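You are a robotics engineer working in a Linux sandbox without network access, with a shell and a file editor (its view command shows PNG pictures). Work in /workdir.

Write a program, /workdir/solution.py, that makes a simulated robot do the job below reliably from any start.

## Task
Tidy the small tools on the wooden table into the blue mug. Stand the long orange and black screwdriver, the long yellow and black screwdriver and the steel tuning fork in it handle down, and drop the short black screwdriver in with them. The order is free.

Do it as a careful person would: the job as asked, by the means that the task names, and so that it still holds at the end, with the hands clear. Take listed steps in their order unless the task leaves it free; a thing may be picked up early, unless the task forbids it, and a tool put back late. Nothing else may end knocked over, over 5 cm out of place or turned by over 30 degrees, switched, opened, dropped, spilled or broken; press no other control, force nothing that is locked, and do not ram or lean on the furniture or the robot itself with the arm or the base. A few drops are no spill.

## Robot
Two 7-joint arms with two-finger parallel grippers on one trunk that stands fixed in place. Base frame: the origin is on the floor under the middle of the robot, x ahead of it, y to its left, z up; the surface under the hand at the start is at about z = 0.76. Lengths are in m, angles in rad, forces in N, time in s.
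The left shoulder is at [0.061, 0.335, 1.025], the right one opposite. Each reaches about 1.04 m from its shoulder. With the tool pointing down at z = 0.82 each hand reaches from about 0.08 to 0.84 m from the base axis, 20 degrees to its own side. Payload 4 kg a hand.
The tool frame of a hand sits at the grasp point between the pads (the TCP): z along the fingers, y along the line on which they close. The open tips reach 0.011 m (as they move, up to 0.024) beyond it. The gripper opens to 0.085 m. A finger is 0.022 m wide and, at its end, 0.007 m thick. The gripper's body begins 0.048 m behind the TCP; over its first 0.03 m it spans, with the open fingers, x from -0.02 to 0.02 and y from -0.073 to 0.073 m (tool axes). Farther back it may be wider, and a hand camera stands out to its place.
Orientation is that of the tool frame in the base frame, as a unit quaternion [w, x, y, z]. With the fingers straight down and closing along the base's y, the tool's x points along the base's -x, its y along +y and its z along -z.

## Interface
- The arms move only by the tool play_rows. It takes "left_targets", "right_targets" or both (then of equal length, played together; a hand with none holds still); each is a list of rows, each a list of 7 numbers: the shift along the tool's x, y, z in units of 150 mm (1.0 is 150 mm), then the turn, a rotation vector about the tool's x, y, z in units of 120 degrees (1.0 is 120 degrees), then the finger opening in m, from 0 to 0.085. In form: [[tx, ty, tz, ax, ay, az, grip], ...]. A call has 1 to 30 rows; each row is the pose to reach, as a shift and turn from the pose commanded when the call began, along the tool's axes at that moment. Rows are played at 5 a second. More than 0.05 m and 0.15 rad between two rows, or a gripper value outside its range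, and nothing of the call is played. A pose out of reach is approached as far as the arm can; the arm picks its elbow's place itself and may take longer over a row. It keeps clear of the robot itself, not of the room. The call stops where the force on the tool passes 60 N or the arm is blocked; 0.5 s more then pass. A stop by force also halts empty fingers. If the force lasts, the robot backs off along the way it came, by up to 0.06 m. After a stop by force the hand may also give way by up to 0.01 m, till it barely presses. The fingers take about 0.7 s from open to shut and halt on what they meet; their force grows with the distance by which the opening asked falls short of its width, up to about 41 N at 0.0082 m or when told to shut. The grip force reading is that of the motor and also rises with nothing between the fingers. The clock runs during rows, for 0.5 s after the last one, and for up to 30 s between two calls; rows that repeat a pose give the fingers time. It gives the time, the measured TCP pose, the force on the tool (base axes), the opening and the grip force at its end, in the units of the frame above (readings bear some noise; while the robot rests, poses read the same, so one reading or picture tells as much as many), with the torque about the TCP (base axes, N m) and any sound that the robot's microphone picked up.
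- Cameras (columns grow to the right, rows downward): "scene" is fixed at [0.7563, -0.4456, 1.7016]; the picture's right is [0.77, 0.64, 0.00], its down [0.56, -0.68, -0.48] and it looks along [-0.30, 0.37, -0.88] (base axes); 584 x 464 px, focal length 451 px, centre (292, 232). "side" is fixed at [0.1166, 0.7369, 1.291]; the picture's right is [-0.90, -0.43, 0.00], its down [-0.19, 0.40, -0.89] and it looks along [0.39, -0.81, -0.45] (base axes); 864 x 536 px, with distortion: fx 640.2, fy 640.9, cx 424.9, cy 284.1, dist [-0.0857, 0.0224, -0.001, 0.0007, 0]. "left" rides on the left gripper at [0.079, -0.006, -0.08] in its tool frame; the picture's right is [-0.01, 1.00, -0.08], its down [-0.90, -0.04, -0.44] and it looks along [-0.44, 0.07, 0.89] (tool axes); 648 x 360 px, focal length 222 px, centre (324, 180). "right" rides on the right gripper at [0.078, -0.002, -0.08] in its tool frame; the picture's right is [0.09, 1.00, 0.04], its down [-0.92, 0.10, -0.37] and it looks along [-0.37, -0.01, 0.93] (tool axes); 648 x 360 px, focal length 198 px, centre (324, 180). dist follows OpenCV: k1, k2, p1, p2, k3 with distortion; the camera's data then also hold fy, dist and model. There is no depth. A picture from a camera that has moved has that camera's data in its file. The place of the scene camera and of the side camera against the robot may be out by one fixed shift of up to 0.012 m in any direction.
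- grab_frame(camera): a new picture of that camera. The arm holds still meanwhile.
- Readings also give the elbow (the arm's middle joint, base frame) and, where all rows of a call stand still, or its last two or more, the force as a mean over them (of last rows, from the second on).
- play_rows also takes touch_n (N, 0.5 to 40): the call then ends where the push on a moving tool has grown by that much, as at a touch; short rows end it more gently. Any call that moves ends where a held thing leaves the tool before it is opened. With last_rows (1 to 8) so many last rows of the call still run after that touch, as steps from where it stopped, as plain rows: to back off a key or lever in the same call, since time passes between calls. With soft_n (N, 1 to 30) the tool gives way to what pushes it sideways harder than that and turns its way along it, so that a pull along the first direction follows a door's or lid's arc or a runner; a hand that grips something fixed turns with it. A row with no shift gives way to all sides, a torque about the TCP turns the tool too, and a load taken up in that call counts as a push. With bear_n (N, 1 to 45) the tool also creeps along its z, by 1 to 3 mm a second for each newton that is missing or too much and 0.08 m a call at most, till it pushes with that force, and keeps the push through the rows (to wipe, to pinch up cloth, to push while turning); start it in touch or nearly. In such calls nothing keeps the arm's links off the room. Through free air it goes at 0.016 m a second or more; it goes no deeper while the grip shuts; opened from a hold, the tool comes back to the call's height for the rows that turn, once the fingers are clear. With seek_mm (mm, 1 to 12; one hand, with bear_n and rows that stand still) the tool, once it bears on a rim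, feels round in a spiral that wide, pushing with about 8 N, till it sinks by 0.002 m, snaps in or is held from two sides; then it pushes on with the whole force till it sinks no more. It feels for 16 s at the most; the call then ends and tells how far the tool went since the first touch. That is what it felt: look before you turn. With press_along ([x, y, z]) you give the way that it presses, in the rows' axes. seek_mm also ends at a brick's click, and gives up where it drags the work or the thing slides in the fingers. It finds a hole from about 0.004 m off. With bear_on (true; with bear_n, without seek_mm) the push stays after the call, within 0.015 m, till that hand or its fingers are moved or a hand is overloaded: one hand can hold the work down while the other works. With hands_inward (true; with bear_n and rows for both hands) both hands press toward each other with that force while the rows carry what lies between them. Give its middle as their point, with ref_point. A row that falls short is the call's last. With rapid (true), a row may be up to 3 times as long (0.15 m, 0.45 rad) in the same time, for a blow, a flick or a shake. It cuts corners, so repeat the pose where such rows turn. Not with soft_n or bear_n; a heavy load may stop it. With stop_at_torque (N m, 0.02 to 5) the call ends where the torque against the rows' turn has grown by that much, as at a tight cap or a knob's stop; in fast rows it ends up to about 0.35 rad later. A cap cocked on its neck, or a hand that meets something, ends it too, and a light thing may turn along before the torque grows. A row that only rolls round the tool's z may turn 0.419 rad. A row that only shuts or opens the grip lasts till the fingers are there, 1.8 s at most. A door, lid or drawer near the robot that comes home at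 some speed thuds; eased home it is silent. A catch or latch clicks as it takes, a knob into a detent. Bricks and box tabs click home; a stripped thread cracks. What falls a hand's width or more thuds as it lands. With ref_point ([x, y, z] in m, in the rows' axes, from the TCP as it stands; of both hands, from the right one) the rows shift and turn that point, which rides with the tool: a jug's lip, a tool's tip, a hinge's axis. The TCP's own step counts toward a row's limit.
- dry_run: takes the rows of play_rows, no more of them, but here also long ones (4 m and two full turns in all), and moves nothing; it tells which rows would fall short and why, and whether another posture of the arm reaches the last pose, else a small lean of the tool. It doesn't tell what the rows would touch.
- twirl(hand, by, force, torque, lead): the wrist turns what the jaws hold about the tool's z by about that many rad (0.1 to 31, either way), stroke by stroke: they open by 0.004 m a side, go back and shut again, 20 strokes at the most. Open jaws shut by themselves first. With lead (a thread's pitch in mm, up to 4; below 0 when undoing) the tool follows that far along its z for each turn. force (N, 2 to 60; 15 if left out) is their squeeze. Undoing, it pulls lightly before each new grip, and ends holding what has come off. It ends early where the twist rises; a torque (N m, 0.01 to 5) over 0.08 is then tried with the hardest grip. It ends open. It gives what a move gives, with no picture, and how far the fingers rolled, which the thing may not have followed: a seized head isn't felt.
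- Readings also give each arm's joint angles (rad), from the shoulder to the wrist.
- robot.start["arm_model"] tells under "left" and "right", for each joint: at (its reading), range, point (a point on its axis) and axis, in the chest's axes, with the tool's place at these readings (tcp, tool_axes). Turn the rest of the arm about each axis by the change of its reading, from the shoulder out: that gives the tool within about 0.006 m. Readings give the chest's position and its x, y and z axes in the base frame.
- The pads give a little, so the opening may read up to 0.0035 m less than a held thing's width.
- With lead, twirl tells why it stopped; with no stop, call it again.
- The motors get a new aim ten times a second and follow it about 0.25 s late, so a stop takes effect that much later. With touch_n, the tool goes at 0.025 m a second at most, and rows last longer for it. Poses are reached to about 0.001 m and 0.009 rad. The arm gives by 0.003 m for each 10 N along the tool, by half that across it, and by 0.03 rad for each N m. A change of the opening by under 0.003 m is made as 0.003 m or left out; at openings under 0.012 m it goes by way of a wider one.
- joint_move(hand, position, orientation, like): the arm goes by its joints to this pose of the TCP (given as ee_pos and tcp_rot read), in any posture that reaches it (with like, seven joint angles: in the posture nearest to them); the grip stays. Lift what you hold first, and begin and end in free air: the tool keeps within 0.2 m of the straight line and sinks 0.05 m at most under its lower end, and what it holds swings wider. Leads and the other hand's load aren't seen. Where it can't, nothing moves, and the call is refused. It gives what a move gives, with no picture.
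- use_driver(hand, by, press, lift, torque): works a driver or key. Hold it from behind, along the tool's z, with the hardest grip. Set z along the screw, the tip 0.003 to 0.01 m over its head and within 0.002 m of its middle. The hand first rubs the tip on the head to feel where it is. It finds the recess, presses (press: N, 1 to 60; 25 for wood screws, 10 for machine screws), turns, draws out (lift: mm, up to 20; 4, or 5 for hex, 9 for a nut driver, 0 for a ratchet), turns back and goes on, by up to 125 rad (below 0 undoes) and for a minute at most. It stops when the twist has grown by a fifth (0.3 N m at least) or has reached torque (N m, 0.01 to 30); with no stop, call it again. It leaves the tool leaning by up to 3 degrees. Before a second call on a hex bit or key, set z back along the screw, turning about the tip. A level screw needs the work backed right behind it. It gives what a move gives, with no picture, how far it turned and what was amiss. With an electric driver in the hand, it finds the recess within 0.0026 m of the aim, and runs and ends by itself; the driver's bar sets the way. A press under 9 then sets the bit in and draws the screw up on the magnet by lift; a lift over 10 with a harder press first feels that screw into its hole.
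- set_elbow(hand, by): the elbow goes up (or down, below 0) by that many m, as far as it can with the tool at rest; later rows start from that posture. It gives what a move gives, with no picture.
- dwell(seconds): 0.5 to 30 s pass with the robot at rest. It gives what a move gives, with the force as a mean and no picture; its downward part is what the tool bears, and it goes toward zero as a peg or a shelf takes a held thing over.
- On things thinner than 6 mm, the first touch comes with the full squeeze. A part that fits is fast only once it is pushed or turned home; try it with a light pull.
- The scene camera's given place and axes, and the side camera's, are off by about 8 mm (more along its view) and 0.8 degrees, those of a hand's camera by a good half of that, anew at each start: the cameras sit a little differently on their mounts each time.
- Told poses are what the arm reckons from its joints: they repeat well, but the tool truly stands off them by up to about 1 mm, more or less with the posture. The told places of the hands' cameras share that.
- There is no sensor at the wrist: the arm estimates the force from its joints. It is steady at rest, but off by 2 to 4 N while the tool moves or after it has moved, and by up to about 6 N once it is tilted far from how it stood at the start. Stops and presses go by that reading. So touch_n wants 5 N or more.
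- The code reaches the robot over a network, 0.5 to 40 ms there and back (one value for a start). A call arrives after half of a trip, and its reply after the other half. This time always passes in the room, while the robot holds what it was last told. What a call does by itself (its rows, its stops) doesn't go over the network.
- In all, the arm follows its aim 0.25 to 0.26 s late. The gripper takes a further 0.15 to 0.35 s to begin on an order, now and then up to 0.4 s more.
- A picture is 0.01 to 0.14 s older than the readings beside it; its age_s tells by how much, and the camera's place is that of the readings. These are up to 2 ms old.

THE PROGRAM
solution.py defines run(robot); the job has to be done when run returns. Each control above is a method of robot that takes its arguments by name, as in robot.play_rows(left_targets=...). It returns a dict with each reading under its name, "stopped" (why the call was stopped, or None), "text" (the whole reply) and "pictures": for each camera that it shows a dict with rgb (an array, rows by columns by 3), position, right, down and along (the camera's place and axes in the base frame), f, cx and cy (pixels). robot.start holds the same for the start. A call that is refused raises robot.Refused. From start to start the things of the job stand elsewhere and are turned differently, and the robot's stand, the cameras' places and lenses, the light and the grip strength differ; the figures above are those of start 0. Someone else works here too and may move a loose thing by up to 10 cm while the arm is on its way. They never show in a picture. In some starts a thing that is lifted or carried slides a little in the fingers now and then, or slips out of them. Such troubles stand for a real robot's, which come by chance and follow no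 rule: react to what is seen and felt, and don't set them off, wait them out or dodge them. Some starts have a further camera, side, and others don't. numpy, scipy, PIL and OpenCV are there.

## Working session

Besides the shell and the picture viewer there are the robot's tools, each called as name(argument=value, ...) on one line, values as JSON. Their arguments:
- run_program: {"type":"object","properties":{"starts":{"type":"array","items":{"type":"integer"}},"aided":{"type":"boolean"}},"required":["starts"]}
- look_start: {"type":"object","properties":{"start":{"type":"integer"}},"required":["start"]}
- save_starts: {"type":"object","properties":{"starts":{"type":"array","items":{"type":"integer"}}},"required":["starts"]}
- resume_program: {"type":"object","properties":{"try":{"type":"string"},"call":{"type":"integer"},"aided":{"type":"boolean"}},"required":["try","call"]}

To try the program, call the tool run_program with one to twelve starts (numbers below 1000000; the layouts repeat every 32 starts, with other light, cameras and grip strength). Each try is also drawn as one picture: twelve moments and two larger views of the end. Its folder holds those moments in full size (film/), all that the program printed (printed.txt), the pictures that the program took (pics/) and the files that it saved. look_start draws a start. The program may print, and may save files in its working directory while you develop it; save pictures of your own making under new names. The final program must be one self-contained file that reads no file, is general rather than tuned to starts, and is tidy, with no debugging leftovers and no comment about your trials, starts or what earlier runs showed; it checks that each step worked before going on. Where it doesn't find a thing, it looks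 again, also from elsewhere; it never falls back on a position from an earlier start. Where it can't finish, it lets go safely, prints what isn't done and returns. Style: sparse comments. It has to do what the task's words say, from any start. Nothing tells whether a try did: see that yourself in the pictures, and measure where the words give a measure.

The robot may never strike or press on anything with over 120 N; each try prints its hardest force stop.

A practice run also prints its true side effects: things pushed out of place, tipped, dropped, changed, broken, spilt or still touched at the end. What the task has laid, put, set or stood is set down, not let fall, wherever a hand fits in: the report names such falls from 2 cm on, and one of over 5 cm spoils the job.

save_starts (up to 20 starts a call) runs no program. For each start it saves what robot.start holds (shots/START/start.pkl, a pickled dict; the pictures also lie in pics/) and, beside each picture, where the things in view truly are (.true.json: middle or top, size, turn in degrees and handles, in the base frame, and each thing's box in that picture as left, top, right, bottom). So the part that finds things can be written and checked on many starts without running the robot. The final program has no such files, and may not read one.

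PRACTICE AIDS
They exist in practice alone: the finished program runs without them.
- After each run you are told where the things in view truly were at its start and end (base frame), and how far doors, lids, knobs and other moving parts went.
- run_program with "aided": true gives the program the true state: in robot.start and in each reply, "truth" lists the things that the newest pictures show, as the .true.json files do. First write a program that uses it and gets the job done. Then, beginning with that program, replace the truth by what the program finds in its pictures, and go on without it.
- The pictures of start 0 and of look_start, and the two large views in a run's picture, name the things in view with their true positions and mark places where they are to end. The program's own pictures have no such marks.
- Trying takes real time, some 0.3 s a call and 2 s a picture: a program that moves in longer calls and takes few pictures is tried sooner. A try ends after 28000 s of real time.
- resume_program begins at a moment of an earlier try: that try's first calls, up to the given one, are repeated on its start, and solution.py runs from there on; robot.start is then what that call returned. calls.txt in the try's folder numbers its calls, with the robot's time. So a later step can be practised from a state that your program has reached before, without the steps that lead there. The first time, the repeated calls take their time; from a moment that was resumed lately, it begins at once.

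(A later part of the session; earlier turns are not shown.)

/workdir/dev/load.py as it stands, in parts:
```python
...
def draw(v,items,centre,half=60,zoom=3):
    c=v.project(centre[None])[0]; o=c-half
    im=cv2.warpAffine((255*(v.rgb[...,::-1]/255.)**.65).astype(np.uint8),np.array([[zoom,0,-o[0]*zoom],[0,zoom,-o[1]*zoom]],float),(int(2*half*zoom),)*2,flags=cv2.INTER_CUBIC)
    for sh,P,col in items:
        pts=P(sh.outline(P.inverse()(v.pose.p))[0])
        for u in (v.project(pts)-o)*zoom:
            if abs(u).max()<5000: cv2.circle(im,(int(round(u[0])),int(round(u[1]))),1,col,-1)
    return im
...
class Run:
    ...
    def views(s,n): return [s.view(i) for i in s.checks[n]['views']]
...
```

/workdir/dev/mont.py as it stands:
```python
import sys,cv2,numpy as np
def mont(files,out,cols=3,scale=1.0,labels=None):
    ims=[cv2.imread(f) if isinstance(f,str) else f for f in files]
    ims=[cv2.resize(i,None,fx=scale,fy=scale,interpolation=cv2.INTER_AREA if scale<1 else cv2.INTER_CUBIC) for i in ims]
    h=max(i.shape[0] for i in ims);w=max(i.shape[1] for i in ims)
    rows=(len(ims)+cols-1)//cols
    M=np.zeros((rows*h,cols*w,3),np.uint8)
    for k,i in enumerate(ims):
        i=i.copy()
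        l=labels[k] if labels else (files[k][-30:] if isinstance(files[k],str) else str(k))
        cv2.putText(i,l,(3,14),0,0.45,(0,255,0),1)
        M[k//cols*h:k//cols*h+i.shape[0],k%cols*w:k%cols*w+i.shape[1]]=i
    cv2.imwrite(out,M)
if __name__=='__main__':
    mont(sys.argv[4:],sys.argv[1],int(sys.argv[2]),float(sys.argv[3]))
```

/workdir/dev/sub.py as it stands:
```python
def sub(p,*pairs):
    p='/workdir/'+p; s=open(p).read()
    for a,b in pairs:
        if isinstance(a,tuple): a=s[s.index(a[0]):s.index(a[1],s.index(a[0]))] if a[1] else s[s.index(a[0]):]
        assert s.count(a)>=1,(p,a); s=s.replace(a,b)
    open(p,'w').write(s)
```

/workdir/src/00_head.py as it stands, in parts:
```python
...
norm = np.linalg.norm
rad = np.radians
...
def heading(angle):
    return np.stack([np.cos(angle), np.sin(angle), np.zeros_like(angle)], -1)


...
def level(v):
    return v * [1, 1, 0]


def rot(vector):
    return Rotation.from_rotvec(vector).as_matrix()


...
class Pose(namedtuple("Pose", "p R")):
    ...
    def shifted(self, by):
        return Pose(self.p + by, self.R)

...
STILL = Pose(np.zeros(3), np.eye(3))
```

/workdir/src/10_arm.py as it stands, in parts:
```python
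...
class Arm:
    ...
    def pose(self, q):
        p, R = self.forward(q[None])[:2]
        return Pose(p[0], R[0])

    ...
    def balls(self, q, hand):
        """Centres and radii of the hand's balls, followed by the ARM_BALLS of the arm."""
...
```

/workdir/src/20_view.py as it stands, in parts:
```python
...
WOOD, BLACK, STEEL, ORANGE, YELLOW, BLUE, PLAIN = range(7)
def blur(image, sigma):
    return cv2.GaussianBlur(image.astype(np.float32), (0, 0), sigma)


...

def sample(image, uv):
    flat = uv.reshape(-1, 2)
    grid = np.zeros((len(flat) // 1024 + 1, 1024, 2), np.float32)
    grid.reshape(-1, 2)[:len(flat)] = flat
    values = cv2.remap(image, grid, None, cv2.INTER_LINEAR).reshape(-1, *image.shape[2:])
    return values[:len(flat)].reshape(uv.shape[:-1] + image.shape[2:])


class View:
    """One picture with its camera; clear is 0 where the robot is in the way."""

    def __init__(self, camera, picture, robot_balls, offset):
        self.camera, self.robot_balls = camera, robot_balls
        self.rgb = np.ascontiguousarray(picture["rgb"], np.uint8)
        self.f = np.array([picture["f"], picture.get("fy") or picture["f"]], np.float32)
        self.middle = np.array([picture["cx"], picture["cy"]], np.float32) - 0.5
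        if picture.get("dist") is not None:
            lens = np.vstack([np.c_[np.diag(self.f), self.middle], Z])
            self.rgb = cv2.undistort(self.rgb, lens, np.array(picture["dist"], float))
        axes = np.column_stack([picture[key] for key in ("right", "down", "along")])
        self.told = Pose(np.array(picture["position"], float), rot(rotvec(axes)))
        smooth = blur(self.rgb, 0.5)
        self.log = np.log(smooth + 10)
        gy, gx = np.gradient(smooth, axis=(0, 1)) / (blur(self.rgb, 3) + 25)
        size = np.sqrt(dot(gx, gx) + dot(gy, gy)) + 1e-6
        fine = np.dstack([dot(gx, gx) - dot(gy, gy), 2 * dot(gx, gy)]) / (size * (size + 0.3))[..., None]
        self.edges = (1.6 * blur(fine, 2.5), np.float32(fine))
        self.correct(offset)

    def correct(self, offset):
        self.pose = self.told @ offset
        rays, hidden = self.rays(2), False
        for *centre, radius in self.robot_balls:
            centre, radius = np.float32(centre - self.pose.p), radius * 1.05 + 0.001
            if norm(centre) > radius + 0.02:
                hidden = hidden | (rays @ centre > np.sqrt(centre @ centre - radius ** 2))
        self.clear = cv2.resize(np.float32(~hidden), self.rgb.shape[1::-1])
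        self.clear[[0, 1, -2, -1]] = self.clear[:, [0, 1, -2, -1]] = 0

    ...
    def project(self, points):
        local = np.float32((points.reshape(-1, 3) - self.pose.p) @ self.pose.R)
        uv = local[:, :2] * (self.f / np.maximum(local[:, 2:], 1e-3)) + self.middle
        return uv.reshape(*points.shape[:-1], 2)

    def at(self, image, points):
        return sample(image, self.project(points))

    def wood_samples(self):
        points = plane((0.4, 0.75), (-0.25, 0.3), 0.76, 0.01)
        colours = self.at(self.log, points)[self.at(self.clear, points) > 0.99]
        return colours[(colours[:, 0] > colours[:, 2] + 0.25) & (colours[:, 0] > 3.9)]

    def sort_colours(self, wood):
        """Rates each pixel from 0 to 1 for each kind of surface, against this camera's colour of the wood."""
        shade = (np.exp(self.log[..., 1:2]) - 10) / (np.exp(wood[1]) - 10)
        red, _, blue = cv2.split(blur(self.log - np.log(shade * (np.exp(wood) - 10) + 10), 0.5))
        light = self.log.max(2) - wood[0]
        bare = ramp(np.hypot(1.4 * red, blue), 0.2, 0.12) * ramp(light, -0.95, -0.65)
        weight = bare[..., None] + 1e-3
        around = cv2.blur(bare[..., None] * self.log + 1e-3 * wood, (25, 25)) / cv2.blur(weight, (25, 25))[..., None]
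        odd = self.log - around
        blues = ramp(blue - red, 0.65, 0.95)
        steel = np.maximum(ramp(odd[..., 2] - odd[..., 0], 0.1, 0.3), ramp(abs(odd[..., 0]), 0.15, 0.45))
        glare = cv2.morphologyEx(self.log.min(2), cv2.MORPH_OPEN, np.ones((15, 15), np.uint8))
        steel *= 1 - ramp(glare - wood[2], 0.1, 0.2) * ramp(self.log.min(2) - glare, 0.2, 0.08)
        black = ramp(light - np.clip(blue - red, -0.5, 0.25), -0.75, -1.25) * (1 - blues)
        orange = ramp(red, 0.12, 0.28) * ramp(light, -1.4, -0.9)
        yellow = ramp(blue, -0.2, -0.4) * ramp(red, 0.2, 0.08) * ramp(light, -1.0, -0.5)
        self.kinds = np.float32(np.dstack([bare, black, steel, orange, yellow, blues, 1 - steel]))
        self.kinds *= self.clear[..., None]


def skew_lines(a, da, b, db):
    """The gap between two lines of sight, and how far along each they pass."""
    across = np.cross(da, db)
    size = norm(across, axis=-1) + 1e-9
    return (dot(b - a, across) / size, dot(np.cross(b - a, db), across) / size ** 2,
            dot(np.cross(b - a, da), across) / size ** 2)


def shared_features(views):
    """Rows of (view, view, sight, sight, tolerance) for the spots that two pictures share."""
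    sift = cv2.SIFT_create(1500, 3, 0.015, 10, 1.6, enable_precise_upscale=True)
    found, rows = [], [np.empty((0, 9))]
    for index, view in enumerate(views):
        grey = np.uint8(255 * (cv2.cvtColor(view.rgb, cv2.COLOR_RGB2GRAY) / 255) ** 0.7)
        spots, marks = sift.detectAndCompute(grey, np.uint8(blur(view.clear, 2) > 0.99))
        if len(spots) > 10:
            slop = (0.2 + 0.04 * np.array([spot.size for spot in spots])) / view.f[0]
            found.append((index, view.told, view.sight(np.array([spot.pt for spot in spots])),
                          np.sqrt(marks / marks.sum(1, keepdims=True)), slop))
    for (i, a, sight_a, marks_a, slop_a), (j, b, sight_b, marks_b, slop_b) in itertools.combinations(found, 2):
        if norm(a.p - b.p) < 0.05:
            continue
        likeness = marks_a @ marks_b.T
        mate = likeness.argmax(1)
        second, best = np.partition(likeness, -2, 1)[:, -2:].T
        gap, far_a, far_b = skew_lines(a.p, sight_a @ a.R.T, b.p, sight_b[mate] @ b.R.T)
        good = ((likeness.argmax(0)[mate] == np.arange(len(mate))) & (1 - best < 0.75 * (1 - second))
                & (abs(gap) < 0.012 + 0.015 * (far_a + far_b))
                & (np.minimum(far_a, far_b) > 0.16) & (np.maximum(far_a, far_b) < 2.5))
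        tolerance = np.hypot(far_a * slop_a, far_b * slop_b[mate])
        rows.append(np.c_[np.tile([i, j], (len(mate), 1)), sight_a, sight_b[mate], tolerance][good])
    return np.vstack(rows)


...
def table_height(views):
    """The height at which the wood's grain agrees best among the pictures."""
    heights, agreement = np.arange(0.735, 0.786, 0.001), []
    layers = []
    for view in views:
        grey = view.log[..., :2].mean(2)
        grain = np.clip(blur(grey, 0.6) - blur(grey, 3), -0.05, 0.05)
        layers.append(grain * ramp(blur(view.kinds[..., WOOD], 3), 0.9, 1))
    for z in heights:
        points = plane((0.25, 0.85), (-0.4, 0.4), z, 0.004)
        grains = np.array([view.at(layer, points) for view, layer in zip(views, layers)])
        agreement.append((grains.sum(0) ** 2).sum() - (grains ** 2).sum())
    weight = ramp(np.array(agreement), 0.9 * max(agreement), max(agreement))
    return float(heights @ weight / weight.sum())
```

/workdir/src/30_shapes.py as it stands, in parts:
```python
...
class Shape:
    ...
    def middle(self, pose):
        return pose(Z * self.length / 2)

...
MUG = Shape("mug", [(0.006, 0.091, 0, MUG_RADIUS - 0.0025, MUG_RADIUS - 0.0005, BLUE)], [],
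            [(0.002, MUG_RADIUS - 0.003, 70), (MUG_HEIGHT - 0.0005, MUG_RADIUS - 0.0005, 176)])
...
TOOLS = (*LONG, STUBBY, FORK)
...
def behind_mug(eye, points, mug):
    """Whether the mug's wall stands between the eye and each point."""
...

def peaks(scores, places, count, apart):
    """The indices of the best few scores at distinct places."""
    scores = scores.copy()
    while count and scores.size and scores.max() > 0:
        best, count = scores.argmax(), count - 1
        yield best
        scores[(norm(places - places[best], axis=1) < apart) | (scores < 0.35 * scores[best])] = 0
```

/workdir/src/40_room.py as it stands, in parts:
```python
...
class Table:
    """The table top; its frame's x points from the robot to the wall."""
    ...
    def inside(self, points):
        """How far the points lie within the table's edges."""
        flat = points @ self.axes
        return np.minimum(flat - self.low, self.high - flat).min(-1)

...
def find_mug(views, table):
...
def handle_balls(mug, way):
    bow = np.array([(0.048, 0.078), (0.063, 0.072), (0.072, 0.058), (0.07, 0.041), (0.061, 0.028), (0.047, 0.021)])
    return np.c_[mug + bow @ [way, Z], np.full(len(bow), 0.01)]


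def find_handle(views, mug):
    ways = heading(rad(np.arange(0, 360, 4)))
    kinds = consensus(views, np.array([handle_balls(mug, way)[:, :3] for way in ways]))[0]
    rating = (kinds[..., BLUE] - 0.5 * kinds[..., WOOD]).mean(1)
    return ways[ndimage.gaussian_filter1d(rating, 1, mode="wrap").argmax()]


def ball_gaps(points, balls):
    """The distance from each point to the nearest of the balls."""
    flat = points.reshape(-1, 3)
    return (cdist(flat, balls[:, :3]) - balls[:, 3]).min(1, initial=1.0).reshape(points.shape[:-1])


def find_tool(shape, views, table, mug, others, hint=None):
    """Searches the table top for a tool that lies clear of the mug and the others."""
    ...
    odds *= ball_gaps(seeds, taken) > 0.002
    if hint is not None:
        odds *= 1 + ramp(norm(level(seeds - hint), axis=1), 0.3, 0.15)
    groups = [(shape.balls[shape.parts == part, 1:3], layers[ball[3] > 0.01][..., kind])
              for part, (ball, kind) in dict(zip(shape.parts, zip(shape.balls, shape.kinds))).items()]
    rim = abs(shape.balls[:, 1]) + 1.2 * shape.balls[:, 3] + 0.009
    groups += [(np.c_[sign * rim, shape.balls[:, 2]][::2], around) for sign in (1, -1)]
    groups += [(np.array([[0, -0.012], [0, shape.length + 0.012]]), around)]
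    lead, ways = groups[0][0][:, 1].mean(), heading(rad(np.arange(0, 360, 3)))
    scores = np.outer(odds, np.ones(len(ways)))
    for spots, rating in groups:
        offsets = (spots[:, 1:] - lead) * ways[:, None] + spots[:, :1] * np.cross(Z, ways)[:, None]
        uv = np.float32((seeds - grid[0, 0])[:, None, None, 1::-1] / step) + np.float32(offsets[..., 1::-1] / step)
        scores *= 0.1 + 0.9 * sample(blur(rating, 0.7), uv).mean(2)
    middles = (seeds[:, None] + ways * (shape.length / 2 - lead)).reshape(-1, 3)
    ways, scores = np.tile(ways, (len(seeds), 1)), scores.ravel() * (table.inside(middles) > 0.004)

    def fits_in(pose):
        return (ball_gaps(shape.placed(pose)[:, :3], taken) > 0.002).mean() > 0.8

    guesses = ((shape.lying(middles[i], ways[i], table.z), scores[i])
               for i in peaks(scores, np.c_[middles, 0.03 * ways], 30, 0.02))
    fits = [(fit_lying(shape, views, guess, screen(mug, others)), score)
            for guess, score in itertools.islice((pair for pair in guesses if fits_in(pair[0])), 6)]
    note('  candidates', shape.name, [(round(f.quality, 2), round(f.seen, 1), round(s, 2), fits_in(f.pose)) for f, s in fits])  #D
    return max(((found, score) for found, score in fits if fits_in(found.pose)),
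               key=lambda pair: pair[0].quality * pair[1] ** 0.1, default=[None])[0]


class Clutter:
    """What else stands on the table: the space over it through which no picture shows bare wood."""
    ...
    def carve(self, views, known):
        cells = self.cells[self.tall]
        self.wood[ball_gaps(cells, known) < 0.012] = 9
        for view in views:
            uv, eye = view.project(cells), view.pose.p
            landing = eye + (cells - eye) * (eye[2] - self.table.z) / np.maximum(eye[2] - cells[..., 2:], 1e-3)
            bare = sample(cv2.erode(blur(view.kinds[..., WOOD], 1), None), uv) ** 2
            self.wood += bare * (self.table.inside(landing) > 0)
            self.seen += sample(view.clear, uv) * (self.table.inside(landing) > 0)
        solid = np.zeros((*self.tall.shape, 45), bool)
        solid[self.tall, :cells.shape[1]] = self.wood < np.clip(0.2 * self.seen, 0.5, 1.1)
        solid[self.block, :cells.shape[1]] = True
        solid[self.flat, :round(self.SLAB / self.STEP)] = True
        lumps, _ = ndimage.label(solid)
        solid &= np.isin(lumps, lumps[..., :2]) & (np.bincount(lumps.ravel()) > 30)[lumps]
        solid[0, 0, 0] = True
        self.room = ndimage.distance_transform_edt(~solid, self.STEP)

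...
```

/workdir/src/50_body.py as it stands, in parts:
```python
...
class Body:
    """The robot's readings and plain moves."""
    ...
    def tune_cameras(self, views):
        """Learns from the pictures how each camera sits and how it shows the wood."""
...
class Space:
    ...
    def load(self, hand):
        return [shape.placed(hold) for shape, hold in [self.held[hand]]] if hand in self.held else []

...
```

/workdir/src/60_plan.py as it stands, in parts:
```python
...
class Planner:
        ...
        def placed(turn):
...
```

```bash
cd /workdir && cat > dev/t_mem.py <<'E'
exec(open('/workdir/dev/load.py').read())
import resource, tracemalloc
def mem(t): print(t, 'maxrss MB', resource.getrusage(resource.RUSAGE_SELF).ru_maxrss//1024, 'traced', [x>>20 for x in tracemalloc.get_traced_memory()], 'cpu %.1f'%time.process_time(), flush=True); tracemalloc.reset_peak()
r=Run(sys.argv[1]); tracemalloc.start(); mem('load')
V=[View(cam,dict(meta,rgb=cv2.imdecode(png,1)),balls,STILL) for _,cam,meta,png,balls in list(r.raw.values())[:14]]; mem('views %d'%len(V))
b=Body.__new__(Body); b.woods={}; b.tune_cameras(V); mem('tune')
table=Table(V); mem('table'); m=find_mug(V,table); mem('mug'); mug=level(m.pose.p)+Z*table.z; others=handle_balls(mug,find_handle(V,mug))
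for s in TOOLS:
    f=find_tool(s,V,table,mug,others); others=np.vstack([others,s.placed(f.pose)]); mem(s.name)
c=Clutter(V,table,mug,others); mem('clutter')
E
python3 dev/t_mem.py 023_start12; python3 dev/t_mem.py 023_start17
```

```text
load maxrss MB 85 traced [0, 0] cpu 0.5
views 14 maxrss MB 224 traced [111, 128] cpu 1.0
tune maxrss MB 331 traced [200, 218] cpu 3.1
table maxrss MB 333 traced [200, 221] cpu 4.0
mug maxrss MB 357 traced [201, 235] cpu 5.6
  candidates orange screwdriver [(0.66, 2.7, 0.28, True)]
orange screwdriver maxrss MB 416 traced [201, 292] cpu 9.4
  candidates yellow screwdriver [(0.75, 1.7, 0.13, True)]
yellow screwdriver maxrss MB 416 traced [201, 285] cpu 11.8
  candidates short screwdriver [(0.91, 3.2, 0.52, True), (0.27, 0.5, 0.28, True), (0.27, 0.4, 0.27, True), (0.27, 0.5, 0.27, True), (0.28, 3.3, 0.27, True), (0.27, 0.4, 0.26, True)]
short screwdriver maxrss MB 484 traced [201, 362] cpu 17.7
  candidates tuning fork [(0.74, 2.7, 0.74, True), (0.51, 2.6, 0.38, True), (0.74, 2.7, 0.27, True)]
tuning fork maxrss MB 731 traced [201, 605] cpu 23.3
clutter maxrss MB 731 traced [216, 384] cpu 23.6
load maxrss MB 85 traced [0, 0] cpu 0.4
views 14 maxrss MB 225 traced [111, 128] cpu 1.0
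tune maxrss MB 330 traced [200, 218] cpu 3.1
table maxrss MB 336 traced [200, 221] cpu 4.0
mug maxrss MB 353 traced [201, 233] cpu 5.7
  candidates orange screwdriver [(0.77, 2.8, 0.24, True), (0.32, 3.0, 0.13, True)]
orange screwdriver maxrss MB 418 traced [201, 293] cpu 10.4
  candidates yellow screwdriver [(0.84, 3.0, 0.16, True)]
yellow screwdriver maxrss MB 418 traced [201, 284] cpu 13.2
  candidates short screwdriver [(0.89, 2.1, 0.52, True), (0.29, 0.7, 0.31, True), (0.29, 0.7, 0.31, True), (0.43, 0.7, 0.29, True), (0.27, 0.7, 0.29, True), (0.28, 0.7, 0.29, True)]
short screwdriver maxrss MB 445 traced [201, 323] cpu 19.5
  candidates tuning fork [(0.82, 2.1, 0.61, True), (0.7, 2.1, 0.32, True), (0.49, 1.8, 0.27, False), (0.49, 2.0, 0.27, True), (0.31, 2.4, 0.23, True)]
tuning fork maxrss MB 601 traced [201, 462] cpu 27.0
clutter maxrss MB 601 traced [216, 387] cpu 27.4
```

```bash
cd /workdir && cp -r src /tmp/src023 && cat > /tmp/e.py <<'E'
exec(open('/workdir/dev/sub.py').read())
sub('src/20_view.py',
(('def sample(image, uv):','class View:'),'''def pack(image, kind=np.uint8):
    """Ratings of up to 1 as small integers, to spare memory."""
    return (np.clip(image, -1, 1) * np.iinfo(kind).max).round().astype(kind)


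def unpack(image):
    return image / np.float32(np.iinfo(image.dtype).max) if image.dtype.kind in "iu" else image


def sample(image, uv):
    flat = uv.reshape(-1, 2)
    grid = np.zeros((len(flat) // 1024 + 1, 1024, 2), np.float32)
    grid.reshape(-1, 2)[:len(flat)] = flat
    values = cv2.remap(image, grid, None, cv2.INTER_LINEAR).reshape(-1, *image.shape[2:])
    return unpack(values[:len(flat)]).reshape(uv.shape[:-1] + image.shape[2:])


'''),
(('        smooth = blur(self.rgb, 0.5)','        size = np.sqrt'),'''        gy, gx = np.gradient(blur(self.rgb, 0.5), axis=(0, 1)) / (blur(self.rgb, 3) + 25)
'''),
('self.edges = (1.6 * blur(fine, 2.5), np.float32(fine))','self.edges = pack(1.6 * blur(fine, 2.5), np.int16), pack(fine, np.int16)'),
('cv2.resize(np.float32(~hidden), self.rgb.shape[1::-1])','cv2.resize(pack(np.float32(~hidden)), self.rgb.shape[1::-1])'),
('''    def wood_samples(self):''','''    def log(self):
        return np.log(blur(self.rgb, 0.5) + 10)

    def wood_samples(self):'''),
('self.at(self.log, points)','self.at(self.log(), points)'),
('        shade = (np.exp(self.log[','        log = self.log()\n        shade = (np.exp(log['),
('blur(self.log - np','blur(log - np'),('self.log.m','log.m'),('* self.log +','* log +'),('odd = self.log','odd = log'),
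(('        self.kinds = np.float32(','\n\ndef skew'),'''        kinds = np.dstack([bare, black, steel, orange, yellow, blues, 1 - steel])
        self.kinds = pack(kinds * unpack(self.clear)[..., None])
'''),
('blur(view.clear, 2)','blur(unpack(view.clear), 2)'),
('view.log[...','view.log()[...'),
('blur(view.kinds[..., WOOD], 3)','blur(unpack(view.kinds[..., WOOD]), 3)'))
sub('src/40_room.py',
('blur(view.kinds[..., WOOD], 1)','blur(unpack(view.kinds[..., WOOD]), 1)'),
('''    flat = points.reshape(-1, 3)
    return (cdist(flat, balls[:, :3]) - balls[:, 3]).min(1, initial=1.0).reshape(points.shape[:-1])
''','''    gaps = [(cdist(part, balls[:, :3]) - balls[:, 3]).min(1, initial=1.0) for part in batches(points)]
    return np.hstack(gaps).reshape(points.shape[:-1])
'''),
(("    lead, ways = groups[0]","    def fits_in"),'''    lead, ways = groups[0][0][:, 1].mean(), heading(rad(np.arange(0, 360, 3)))
    groups = [(spots, blur(rating, 0.7)) for spots, rating in groups]
    pixels, scores = np.float32((seeds - grid[0, 0])[:, None, 1::-1] / step), []
    for way in ways:
        score = np.float32(odds * (table.inside(seeds + way * (shape.length / 2 - lead)) > 0.004))
        for spots, rating in groups:
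            offsets = (spots - [0, lead]) @ [np.cross(Z, way), way]
            score *= 0.1 + 0.9 * sample(rating, pixels + np.float32(offsets[:, 1::-1] / step)).mean(1)
        scores.append(score)
    ways, scores = ways[np.argmax(scores, 0)], np.max(scores, 0)
    middles = seeds + ways * (shape.length / 2 - lead)

'''))
sub('src/00_head.py',('def rot(vector):','''def batches(points):
    return np.array_split(points.reshape(-1, 3), 1 + points.size // 30000)


def rot(vector):'''))
sub('src/30_shapes.py',(('    flat = points.reshape(-1, 3)\n    total, weights = 0','\n\ndef peaks'),'''    ratings, seen = [], []
    for part in batches(points):
        total, weights = 0, 1e-3
        for view in views:
            offset, uv = view.pose.p - part, view.project(part)
            weight = np.minimum(1, (view.f[0] / 1000) ** 2 * abs(offset[:, 2]) / norm(offset, axis=1) ** 3)
            if mug is not None:
                weight *= ~behind_mug(view.pose.p, part, mug)
            total += weight[:, None] * sample(view.kinds, uv)
            weights += weight * sample(view.clear, uv)
        ratings.append(np.float32(total / weights[:, None]))
        seen.append(weights)
    return np.vstack(ratings).reshape(*points.shape[:-1], -1), np.hstack(seen).reshape(points.shape[:-1])
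'''))
E
python3 /tmp/e.py && python3 dev/t_mem.py 023_start12
```

```text
load maxrss MB 85 traced [0, 0] cpu 0.4
views 14 maxrss MB 154 traced [38, 54] cpu 0.9
tune maxrss MB 218 traced [60, 103] cpu 2.9
table maxrss MB 218 traced [60, 80] cpu 3.7
mug maxrss MB 229 traced [60, 95] cpu 5.2
  candidates orange screwdriver [(0.66, 2.7, 0.28, True)]
orange screwdriver maxrss MB 242 traced [60, 110] cpu 7.9
  candidates yellow screwdriver [(0.75, 1.7, 0.13, True)]
yellow screwdriver maxrss MB 242 traced [60, 110] cpu 9.6
  candidates short screwdriver [(0.91, 3.2, 0.52, True), (0.27, 0.5, 0.28, True), (0.27, 0.4, 0.27, True), (0.28, 3.3, 0.27, True), (0.28, 0.4, 0.26, True), (0.31, 0.4, 0.25, True)]
short screwdriver maxrss MB 242 traced [60, 109] cpu 14.9
  candidates tuning fork [(0.74, 2.7, 0.74, True), (0.51, 2.6, 0.38, True), (0.74, 2.7, 0.27, True)]
tuning fork maxrss MB 242 traced [60, 104] cpu 19.9
clutter maxrss MB 259 traced [76, 121] cpu 20.3
```

```bash
cd /workdir && grep -v route runs/023_start10/log.txt | awk -F'[][ ]' '$2>=95 && $2<=180' | cut -c1-210
```

```text
[97 159s]   TRUE mug [-1.  1.  0.] 0 | cros [ 8 15 52] [  4  16 108] 93 | tuni [27 -1 67] 81
[97 159s] #18 mug mug q 0.94 seen 1.22 d [0 1 1] [0 0 0] ERR [ 0.9 -0.3  0.1]
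[97 159s] #19 standing orange q 0.80 seen 1.30 d [1 1 1] [-1  0  0] H [ 0  0 47] AT [[6, 14, 22], [7, 16, 96]]
[97 159s] #20 standing tuning q 0.73 seen 0.78 d [-3 -7 -1] [-3  2  5] ERR [2.4 3.1 0.3] AT [[25, 5, 23], [33, 1, 97]]
[97 159s]   leeway yellow screwdriver [19, -1]
[97 159s] PICK yellow screwdriver right 1.29 [-0.9511  0.309   0.    ]
[97 159s]   DETOUR left False
[106 181s] #21 lying yellow q 0.84 seen 1.28 d [0 0 0] [0 0 0] H [ 1  1 47]
[108 183s] #22 lying yellow q 0.84 seen 0.72 d [0 1 1] [1 0 0] H [ 0  0 46]
[111 187s] #23 lying yellow q 0.84 seen 0.52 d [ 0 -2  0] [0 0 0] H [ 1  2 46]
[112 189s] width 0.006 [-0.0001 -0.0001  0.0005]
[114 193s]   leeway yellow screwdriver [19, -1]
[114 193s] PUT yellow screwdriver
[125 222s] #24 held yellow q 0.93 seen 1.37 d [ 3 -1 -1] [ 0 -1  0] H [ 0  1 47]
[125 222s] #25 mug mug q 0.89 seen 0.67 d [-1  0  0] [0 0 0] ERR [-0.1 -0.2 -0.8]
[125 222s] #26 standing orange q 0.56 seen 0.74 d [-1 -3  0] [-1  0  0] H [ 0  2 47] AT [[8, 16, 22], [8, 17, 96]]
[125 222s] #27 standing tuning q 0.81 seen 0.45 d [ 1  3 -1] [1 0 0] ERR [ 2.4  1.  -0.5] AT [[25, 2, 22], [33, -1, 96]]
[125 222s]   leeway yellow screwdriver [25, 0]
[129 225s] #28 held yellow q 0.86 seen 1.35 d [-1  0  1] [0 0 0] H [ 0  1 48]
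[129 225s] #29 mug mug q 0.84 seen 0.62 d [0 0 0] [0 0 0] ERR [-0.1  0.  -0.9]
[129 225s]   leeway yellow screwdriver [25, 0]
[131 234s] down [ 0.0007 -0.0001  0.0159] [-0.9, -1.7, -0.7] 0.006
[133 237s] down [-0.0023 -0.0009  0.0078] [-0.7, -0.4, -2.6] 0.006
[135 239s] down [0.0024 0.0008 0.0009] [-1.8, -1.6, 1.3] 0.006
[136 242s]   TRUE mug [-2.  6. -2.] 2 | cros [12 13 55] [ 11  12 111] 91 | flat [ -2 -17  57] [ 10 -25 116] 80 | tuni [29  3 70] 89
[143 251s]   TRUE mug [-3.  6.  0.] 0 | cros [ 3 16 53] [ -8  21 108] 99 | flat [ -5 -16  54] [  0 -23 114] 86 | tuni [18  6 67] 101
[143 251s] #30 mug mug q 0.77 seen 1.22 d [-2  4  0] [0 0 0] ERR [ 0.  -0.4 -0.5]
[143 251s] #31 standing yellow q 0.66 seen 1.32 d [-2  0 -3] [1 7 0] H [ 1  1 47] AT [[-9, -12, 24], [3, -19, 96]]
[143 251s] #32 standing orange q 0.58 seen 1.37 d [-2 -2  0] [4 8 0] H [ 1  1 48] AT [[9, 15, 22], [-2, 21, 95]]
[143 251s] #33 standing tuning q 0.59 seen 0.74 d [-2  3  3] [ 8 16  0] ERR [-0.4 -7.1  1.2] AT [[24, -4, 25], [11, 3, 97]]
[143 251s]   leeway short screwdriver [2, -8, -7]
[143 251s] PICK short screwdriver left 0.0 [-1.  0.  0.]
[151 272s] #34 lying short  q 0.96 seen 1.22 d [ 1  0 -1] [0 0 0] H [ 0  0 21]
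[153 275s] #35 lying short  q 0.95 seen 1.00 d [1 0 1] [0 0 0] H [-1  0 20]
[156 279s] #36 lying short  q 0.86 seen 1.00 d [0 0 1] [0 0 0] H [ 0  0 20]
[157 281s] width 0.0356 [ 0.0002 -0.0001  0.    ]
[159 286s]   leeway short screwdriver [2, -8, -7]
[159 286s] LAY short screwdriver [0.4203 0.02   0.7659]
[165 321s]   leeway short screwdriver [2, -8, -7]
[165 321s] PICK short screwdriver left 0.0 [-1.  0.  0.]
[169 325s] #37 lying short  q 0.98 seen 1.24 d [ 0 -1 -1] [0 0 0] H [ 0  0 21]
[171 328s] #38 lying short  q 0.97 seen 1.00 d [ 1 -1  1] [-1  0  0] H [-1  1 20]
[174 332s] #39 lying short  q 0.87 seen 1.00 d [0 0 1] [0 0 0] H [-1  1 19]
[175 334s] width 0.036 [ 0.     -0.0007 -0.0007]
[177 338s]   leeway short screwdriver [2, -8, -7]
[177 338s] LAY short screwdriver [0.4203 0.02   0.7659]
```

```bash
cd /workdir && grep -v -E 'route|lying|DETOUR|candid' runs/023_start8/log.txt | awk -F'[][ ]' '$2>=60 && $2<=402' | cut -c1-190
```

```text
[63 82s] touch [ 0.0002 -0.0001 -0.0037] [0.7, 0.0, 0.9]
[66 86s] width 0.0199 [ 0.      0.     -0.0011]
[68 89s] LAY tuning fork [0.46   0.06   0.7639]
[74 104s] PICK tuning fork left 2.33 [-0.9848  0.     -0.1736]
[82 114s] touch [ 0.0002  0.0006 -0.0014] [-0.8, 0.5, 1.9]
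[85 117s] width 0.0199 [0.0004 0.0005 0.0008]
[87 120s] PUT tuning fork
[97 140s] #15 held tuning q 0.52 seen 1.74 d [ 0 -1 -2] [0 0 0] ERR [ 0.6  1.  -1.8]
[97 140s] #16 mug mug q 0.69 seen 0.86 d [ 6 -9  0] [0 0 0] ERR [ 6.9 -8.6  0.3]
[100 140s] #17 search mug q 0.64 seen 0.92 d [0 0 0] [0 0 0] ERR [ 7.3 -9.   0.3]
[100 140s] SETBACK the mug is not where it was
[100 140s] PUT tuning fork
[111 168s] #18 held tuning q 0.57 seen 1.73 d [0 1 0] [0 0 0] ERR [ 0.7  0.6 -1.8]
[111 168s] #19 mug mug q 0.61 seen 0.77 d [-4  4  1] [0 0 0] ERR [ 3.3 -5.   1. ]
[115 172s] #20 held tuning q 0.60 seen 1.64 d [-1  0  1] [0 1 0] ERR [ 0.6  1.  -1. ]
[115 172s] #21 mug mug q 0.66 seen 0.69 d [ 3 -2  1] [0 0 0] ERR [ 6.5 -7.5  0.7]
[118 181s] down [0.0006 0.0004 0.0005] [-1.8, -0.8, 6.6] 0.0199
[118 181s]   TRUE mug [0. 0. 0.] 1 | tuni [25 -6 69] 82
[125 189s]   TRUE mug [-2.  0.  1.] 0 | tuni [25 -8 67] 80
[125 189s] #22 mug mug q 0.66 seen 1.35 d [-4  7  0] [0 0 0] ERR [ 2.4 -0.6  0.1]
[125 189s] #23 standing tuning q 0.77 seen 1.18 d [ 4 -1 -1] [ -2  -2 -10] ERR [ 1.1  1.1 -0.9] AT [[17, -5, 22], [30, -7, 95]]
[125 189s]   leeway orange screwdriver [6]
[125 189s] PICK orange screwdriver left 0.93 [-0.9848  0.     -0.1736]
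[140 220s] width 0.006 [-0.0004  0.0005  0.0004]
[142 223s]   leeway orange screwdriver [6]
[142 223s] PUT orange screwdriver
[152 243s] #27 held orange q 0.71 seen 1.31 d [0 1 1] [0 0 0] H [ 0  0 47]
[152 243s] #28 mug mug q 0.64 seen 0.63 d [ 5 -8  1] [0 0 0] ERR [ 7.1 -8.3  0.5]
[155 243s] #29 search mug q 0.58 seen 0.75 d [0 0 0] [0 0 0] ERR [ 7.4 -8.3  0.7]
[155 243s] SETBACK the mug is not where it was
[155 243s]   leeway orange screwdriver [6]
[155 243s] PUT orange screwdriver
[166 269s] #30 held orange q 0.71 seen 1.34 d [-2 -1 -6] [0 1 0] H [ 2  1 48]
[166 269s] #31 mug mug q 0.61 seen 0.73 d [-4  2  1] [0 0 0] ERR [ 3.5 -6.1  1. ]
[166 269s] #32 standing tuning q 0.75 seen 0.42 d [ 1 -2  0] [-1  0 -1] ERR [ 4.8 -6.2 -1. ] AT [[18, -6, 22], [31, -10, 95]]
[166 269s]   leeway orange screwdriver [8]
[170 272s] #33 held orange q 0.73 seen 1.39 d [1 0 1] [0 0 0] H [ 2  0 47]
[170 272s] #34 mug mug q 0.59 seen 0.73 d [1 0 1] [0 0 0] ERR [ 5.3 -6.4  1.2]
[170 272s]   leeway orange screwdriver [7]
[173 281s] down [-0.0001  0.0001 -0.001 ] [-0.6, -1.8, 4.1] 0.006
[173 281s]   TRUE mug [-2.  0.  1.] 0 | cros [ 6  9 52] [  3  10 109] 92 | tuni [26 -8 68] 81
[180 289s]   TRUE mug [-2.  0.  1.] 0 | cros [ 5  7 52] [  1   7 108] 93 | tuni [26 -8 68] 81
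[180 289s] #35 mug mug q 0.69 seen 1.34 d [-4  6  0] [0 0 0] ERR [ 1.  -0.8  0.3]
[180 289s] #36 standing orange q 0.67 seen 1.33 d [3 0 1] [-2  0  0] H [-1  0 47] AT [[3, 9, 21], [4, 9, 95]]
[180 289s] #37 standing tuning q 0.71 seen 0.84 d [-1 -5  1] [2 1 3] ERR [ 1.3  0.5 -0.5] AT [[20, -7, 23], [31, -8, 96]]
[180 289s]   leeway yellow screwdriver [14, -7]
[180 289s] STRAIGHTEN orange screwdriver
[190 312s] #38 mug mug q 0.64 seen 1.26 d [1 0 0] [0 0 0] ERR [ 2.2 -0.7  0.1]
[190 312s] #39 standing orange q 0.61 seen 1.41 d [-1 -1  0] [0 1 0] H [ 0  1 47] AT [[3, 10, 21], [3, 10, 95]]
[190 312s] #40 standing tuning q 0.68 seen 0.96 d [-5 -1  0] [-1  3 -6] ERR [ 2.6  1.5 -0.9] AT [[23, -6, 22], [30, -7, 96]]
[193 320s] width 0.006 [-0.0001 -0.0005  0.0005]
[194 322s]   TRUE mug [-2.  0.  1.] 0 | cros [ 8 16 54] [  5  17 110] 92 | tuni [26 -8 68] 81
[201 329s]   TRUE mug [-2.  0.  1.] 0 | cros [ 7 14 52] [  3  14 108] 93 | tuni [26 -8 68] 81
[201 329s] #41 mug mug q 0.64 seen 1.08 d [0 1 0] [0 0 0] ERR [ 2.4  0.6 -0.4]
[201 329s] #42 standing orange q 0.61 seen 1.22 d [-1  1 -1] [-1  1  0] H [ 1  0 47] AT [[5, 14, 22], [5, 15, 96]]
[201 329s] #43 standing tuning q 0.65 seen 0.98 d [ 0 -1  0] [0 0 4] ERR [ 3.4  1.7 -0.5] AT [[22, -7, 23], [30, -9, 96]]
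[201 329s]   leeway yellow screwdriver [11, -1]
[201 329s] PICK yellow screwdriver right 1.73 [-0.9848  0.1736  0.    ]
[212 349s] SETBACK the yellow screwdriver is not where it was
[212 349s]   leeway yellow screwdriver [11, -1]
[215 349s] #46 search yellow q 0.80 seen 1.19 d [0 0 0] [0 0 0] H [ 1  0 47]
[215 349s]   leeway yellow screwdriver [11, -1]
[215 349s] PICK yellow screwdriver right 0.71 [-0.9848  0.1736  0.    ]
[225 363s] width 0.0319 [-0.0006 -0.0003  0.    ]
[227 367s]   leeway yellow screwdriver [11, -1]
[227 367s] LAY yellow screwdriver [ 0.7001 -0.1001  0.7724]
[233 385s]   leeway yellow screwdriver [11, -1]
[233 385s] PICK yellow screwdriver left 1.07 [-0.9397  0.     -0.342 ]
[249 419s] width 0.006 [ 0.     -0.0007  0.0001]
[251 422s]   leeway yellow screwdriver [11, -1]
[251 422s] PUT yellow screwdriver
[261 442s] #53 held yellow q 0.69 seen 1.27 d [ 1 -1  2] [ 0 -1  0] H [ 1  2 46]
[261 442s] #54 mug mug q 0.75 seen 0.51 d [ 4 -9  1] [0 0 0] ERR [ 6.6 -8.5  0.6]
[264 442s] #55 search mug q 0.64 seen 0.64 d [0 0 0] [0 0 0] ERR [ 7.4 -9.4  0.2]
[264 442s] SETBACK the mug is not where it was
[264 442s]   leeway yellow screwdriver [11, -1]
[267 453s] LAY yellow screwdriver [0.6601 0.0199 0.7724]
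[275 481s]   leeway yellow screwdriver [11, -1]
[275 481s] PICK yellow screwdriver left 0.87 [-0.9848  0.     -0.1736]
[285 494s] width 0.006 [-0.0002  0.     -0.    ]
[287 498s]   leeway yellow screwdriver [11, -1]
[287 498s] PUT yellow screwdriver
[297 517s] #59 held yellow q 0.67 seen 1.31 d [-3  0  0] [0 1 0] H [ 3  0 46]
[297 517s] #60 mug mug q 0.73 seen 0.63 d [0 0 0] [0 0 0] ERR [ 7.  -9.2  0.3]
[297 517s] #61 standing orange q 0.60 seen 0.62 d [ 5 -2  2] [ 1 -2  0] H [-3 -8 45] AT [[1, 17, 24], [4, 19, 98]]
[297 517s] #62 standing tuning q 0.76 seen 0.35 d [ 4  0 -1] [ 1 -1  0] ERR [ 5.9 -8.2 -1.7] AT [[19, -6, 22], [29, -7, 95]]
[297 517s]   leeway yellow screwdriver [0, 0]
[301 520s] #63 held yellow q 0.70 seen 1.31 d [ 1  0 -4] [ 0 -1  0] H [ 2  0 47]
[301 520s] #64 mug mug q 0.71 seen 0.60 d [0 1 1] [0 0 0] ERR [ 6.7 -8.6  0.6]
[301 520s]   leeway yellow screwdriver [4, 0]
[303 526s] down [0.     0.0008 0.0862] [0.7, 0.1, 1.0] 0.006
[305 529s] down [-0.002  -0.0015  0.0646] [0.2, 0.7, 2.6] 0.006
[307 532s] down [0.002  0.0014 0.0652] [-1.9, 0.1, 1.3] 0.006
[309 534s] down [-0.001   0.0017  0.0654] [0.3, -0.2, 2.1] 0.006
[311 537s] down [ 0.0005 -0.0027  0.0651] [-0.5, 1.7, 0.9] 0.006
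[313 540s] down [-0.0028 -0.0007  0.065 ] [0.6, -0.2, 1.0] 0.006
[314 543s] SETBACK the yellow screwdriver does not go into the mug
[314 543s]   leeway yellow screwdriver [4, 0]
[314 543s] PUT yellow screwdriver
[325 571s] #65 held yellow q 0.78 seen 1.44 d [ 3  0 -1] [ 0 -1  0] H [ 0  0 47]
[325 571s] #66 mug mug q 0.69 seen 0.61 d [-1 -7  1] [0 0 0] ERR [ 5.8 -7.6  0.6]
[325 571s] #67 standing orange q 0.57 seen 0.61 d [9 4 0] [ 2 -1  0] H [-3 -5 44] AT [[-4, 17, 24], [1, 21, 98]]
[325 571s] #68 standing tuning q 0.75 seen 0.38 d [0 5 0] [2 1 1] ERR [ 7.8 -7.5 -1.8] AT [[21, -6, 22], [31, -4, 95]]
[325 571s]   leeway yellow screwdriver [0, 1]
[329 576s] #69 held yellow q 0.76 seen 1.33 d [-2 -1  2] [0 1 0] H [ 1  1 46]
[329 576s] #70 mug mug q 0.67 seen 0.58 d [ 0 -2  0] [0 0 0] ERR [ 6.  -7.9  0.3]
[329 576s]   leeway yellow screwdriver [1, 2]
[331 581s] down [-0.0006 -0.0002  0.0872] [0.4, -1.0, 0.0] 0.006
[333 584s] down [-0.002  -0.0009  0.066 ] [-0.1, 1.2, 2.0] 0.006
[335 586s] down [0.0022 0.0013 0.0662] [-1.7, -0.2, 2.0] 0.006
[337 592s] down [-0.0014  0.002   0.0133] [0.4, -0.1, -1.4] 0.006
[339 594s] down [ 0.0007 -0.0014  0.0021] [-1.4, 1.0, 6.2] 0.006
[340 596s]   TRUE mug [  5. -18.   1.] 0 | cros [ 1 18 52] [ -2  15 108] 93 | flat [  7 -16  54] [  7 -16 114] 89 | tuni [26  1 67] 81
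[347 604s]   TRUE mug [  5. -18.   1.] 0 | cros [ 1 18 52] [ -2  15 108] 93 | flat [  4 -16  53] [  0 -16 113] 93 | tuni [26  1 67] 81
[347 604s] #71 mug mug q 0.70 seen 1.08 d [ 2 -2  0] [0 0 0] ERR [ 1.2 -0.6  0.1]
[347 604s] #72 standing yellow q 0.65 seen 1.27 d [ 0 -1 -2] [-1  3  0] H [ 2  1 47] AT [[5, -13, 22], [5, -14, 96]]
[347 604s] #73 standing orange q 0.60 seen 1.14 d [-5  3 -3] [-3  4  0] H [-1 -1 47] AT [[0, 18, 21], [0, 18, 95]]
[347 604s] #74 standing tuning q 0.67 seen 0.62 d [-4  2  0] [ 3  2 21] ERR [ 3.6 -0.8 -1. ] AT [[24, -4, 21], [31, 2, 95]]
[347 604s]   leeway short screwdriver [26, -6, -6]
[347 604s] PICK short screwdriver right 1.34 [-0.9945  0.      0.1045]
[361 634s] width 0.0355 [-0.     -0.0001  0.0001]
[363 637s]   leeway short screwdriver [26, -6, -6]
[363 637s] PUT short screwdriver
[373 662s] #78 held short  q 0.73 seen 1.74 d [-2  1  2] [0 1 0] H [ 1 -1 19]
[373 662s] #79 mug mug q 0.70 seen 0.86 d [-1  1  0] [0 0 0] ERR [0.4 0.3 0.2]
[373 662s] #80 standing yellow q 0.59 seen 0.70 d [-3  3  0] [0 1 0] H [ 5 -1 47] AT [[9, -17, 22], [7, -17, 96]]
[373 662s] #81 standing orange q 0.53 seen 0.94 d [-1 12  1] [ 2 -1  0] H [  1 -12  46] AT [[2, 5, 22], [3, 8, 96]]
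[373 662s] #82 standing tuning q 0.62 seen 0.60 d [-7 -7  3] [-2  3 -4] ERR [3.2 4.7 0.8] AT [[29, 2, 23], [32, 4, 97]]
[373 662s]   leeway short screwdriver [27, -8, -8]
[377 666s] #83 held short  q 0.56 seen 1.97 d [ 1  0 -1] [ 0 -1  0] H [ 1  0 20]
[377 666s] #84 mug mug q 0.68 seen 0.83 d [0 0 0] [0 0 0] ERR [0.6 0.8 0.4]
[377 666s]   leeway short screwdriver [27, -8, -8]
[379 674s] down [-0.0004  0.0001  0.0154] [0.9, -0.1, -1.7] 0.0355
[381 676s] down [-0.0014 -0.0007  0.0145] [1.7, -0.1, -1.6] 0.0355
[383 679s] down [0.0021 0.0012 0.0154] [1.3, -0.4, -1.5] 0.0355
[385 682s] down [-0.0008  0.0022  0.0149] [1.8, 0.0, -1.8] 0.0355
[387 684s] down [ 0.0014 -0.0018  0.0151] [1.7, -0.8, -1.3] 0.0355
[389 687s] down [-0.0032 -0.0027 -0.0021] [0.9, 0.4, -2.6] 0.0355
[389 687s]   TRUE mug [  5. -18.   1.] 0 | cros [ 1 18 52] [ -2  15 108] 93 | flat [  5 -15  53] [  2 -16 113] 92 | tuni [27  2 67] 81 | stub [-19  -9 122] [-22  -9  96] 83
[396 694s]   TRUE mug [  5. -18.   1.] 0 | cros [ 2 17 52] [ -1  16 108] 93 | flat [  8 -16  54] [ 10 -16 114] 88 | tuni [27  2 68] 81 | stub [-18  -4  81] [-23  -6  55] 81
[396 694s] #85 mug mug q 0.75 seen 1.11 d [ 0 -1  0] [0 0 0] ERR [0.5 0.1 0.2]
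[396 694s] #86 standing short  q 0.69 seen 0.41 d [ -7 -11   1] [ -2 -23 -58] H [ 2 19 29] AT [[-6, -16, 97], [17, 0, 28]]
[396 694s] #87 standing yellow q 0.66 seen 0.91 d [ 2 -1  1] [ 0 -5  0] H [ 3  0 47] AT [[9, -16, 23], [14, -15, 97]]
[396 694s] #88 standing orange q 0.52 seen 1.17 d [  2 -12   0] [-1 -2  0] H [ 0  0 46] AT [[0, 17, 22], [4, 18, 96]]
[396 694s] #89 standing tuning q 0.62 seen 0.77 d [ 1  1 -1] [0 0 5] ERR [ 2.9  2.8 -1.3] AT [[28, 2, 22], [32, 4, 96]]
[402 721s] end
```

```bash
cd /workdir && cat > /tmp/a.py <<'E'
exec(open('/workdir/dev/load.py').read())
r=Run('023_start8'); ims=[]
for n in (16,54):
    c=r.checks[n]; P=Pose(*c['found'][0]); t=c['truth']['mug']; T=STILL.shifted(np.array(t['centre'])*[1,1,0]-0.0178*heading(rad(t['yaw']))+Z*t['foot_top_z'][0])
    for v in r.views(n):
        h=.075*v.f[0]/norm(v.pose.p-MUG.middle(P))
        ims.append(cv2.resize(draw(v,[(MUG,P,(0,255,0)),(MUG,T,(0,0,255))],MUG.middle(P),h,200/h),(400,400)))
grid(ims,3)
E
python3 /tmp/a.py
```

```text
(no output)
```

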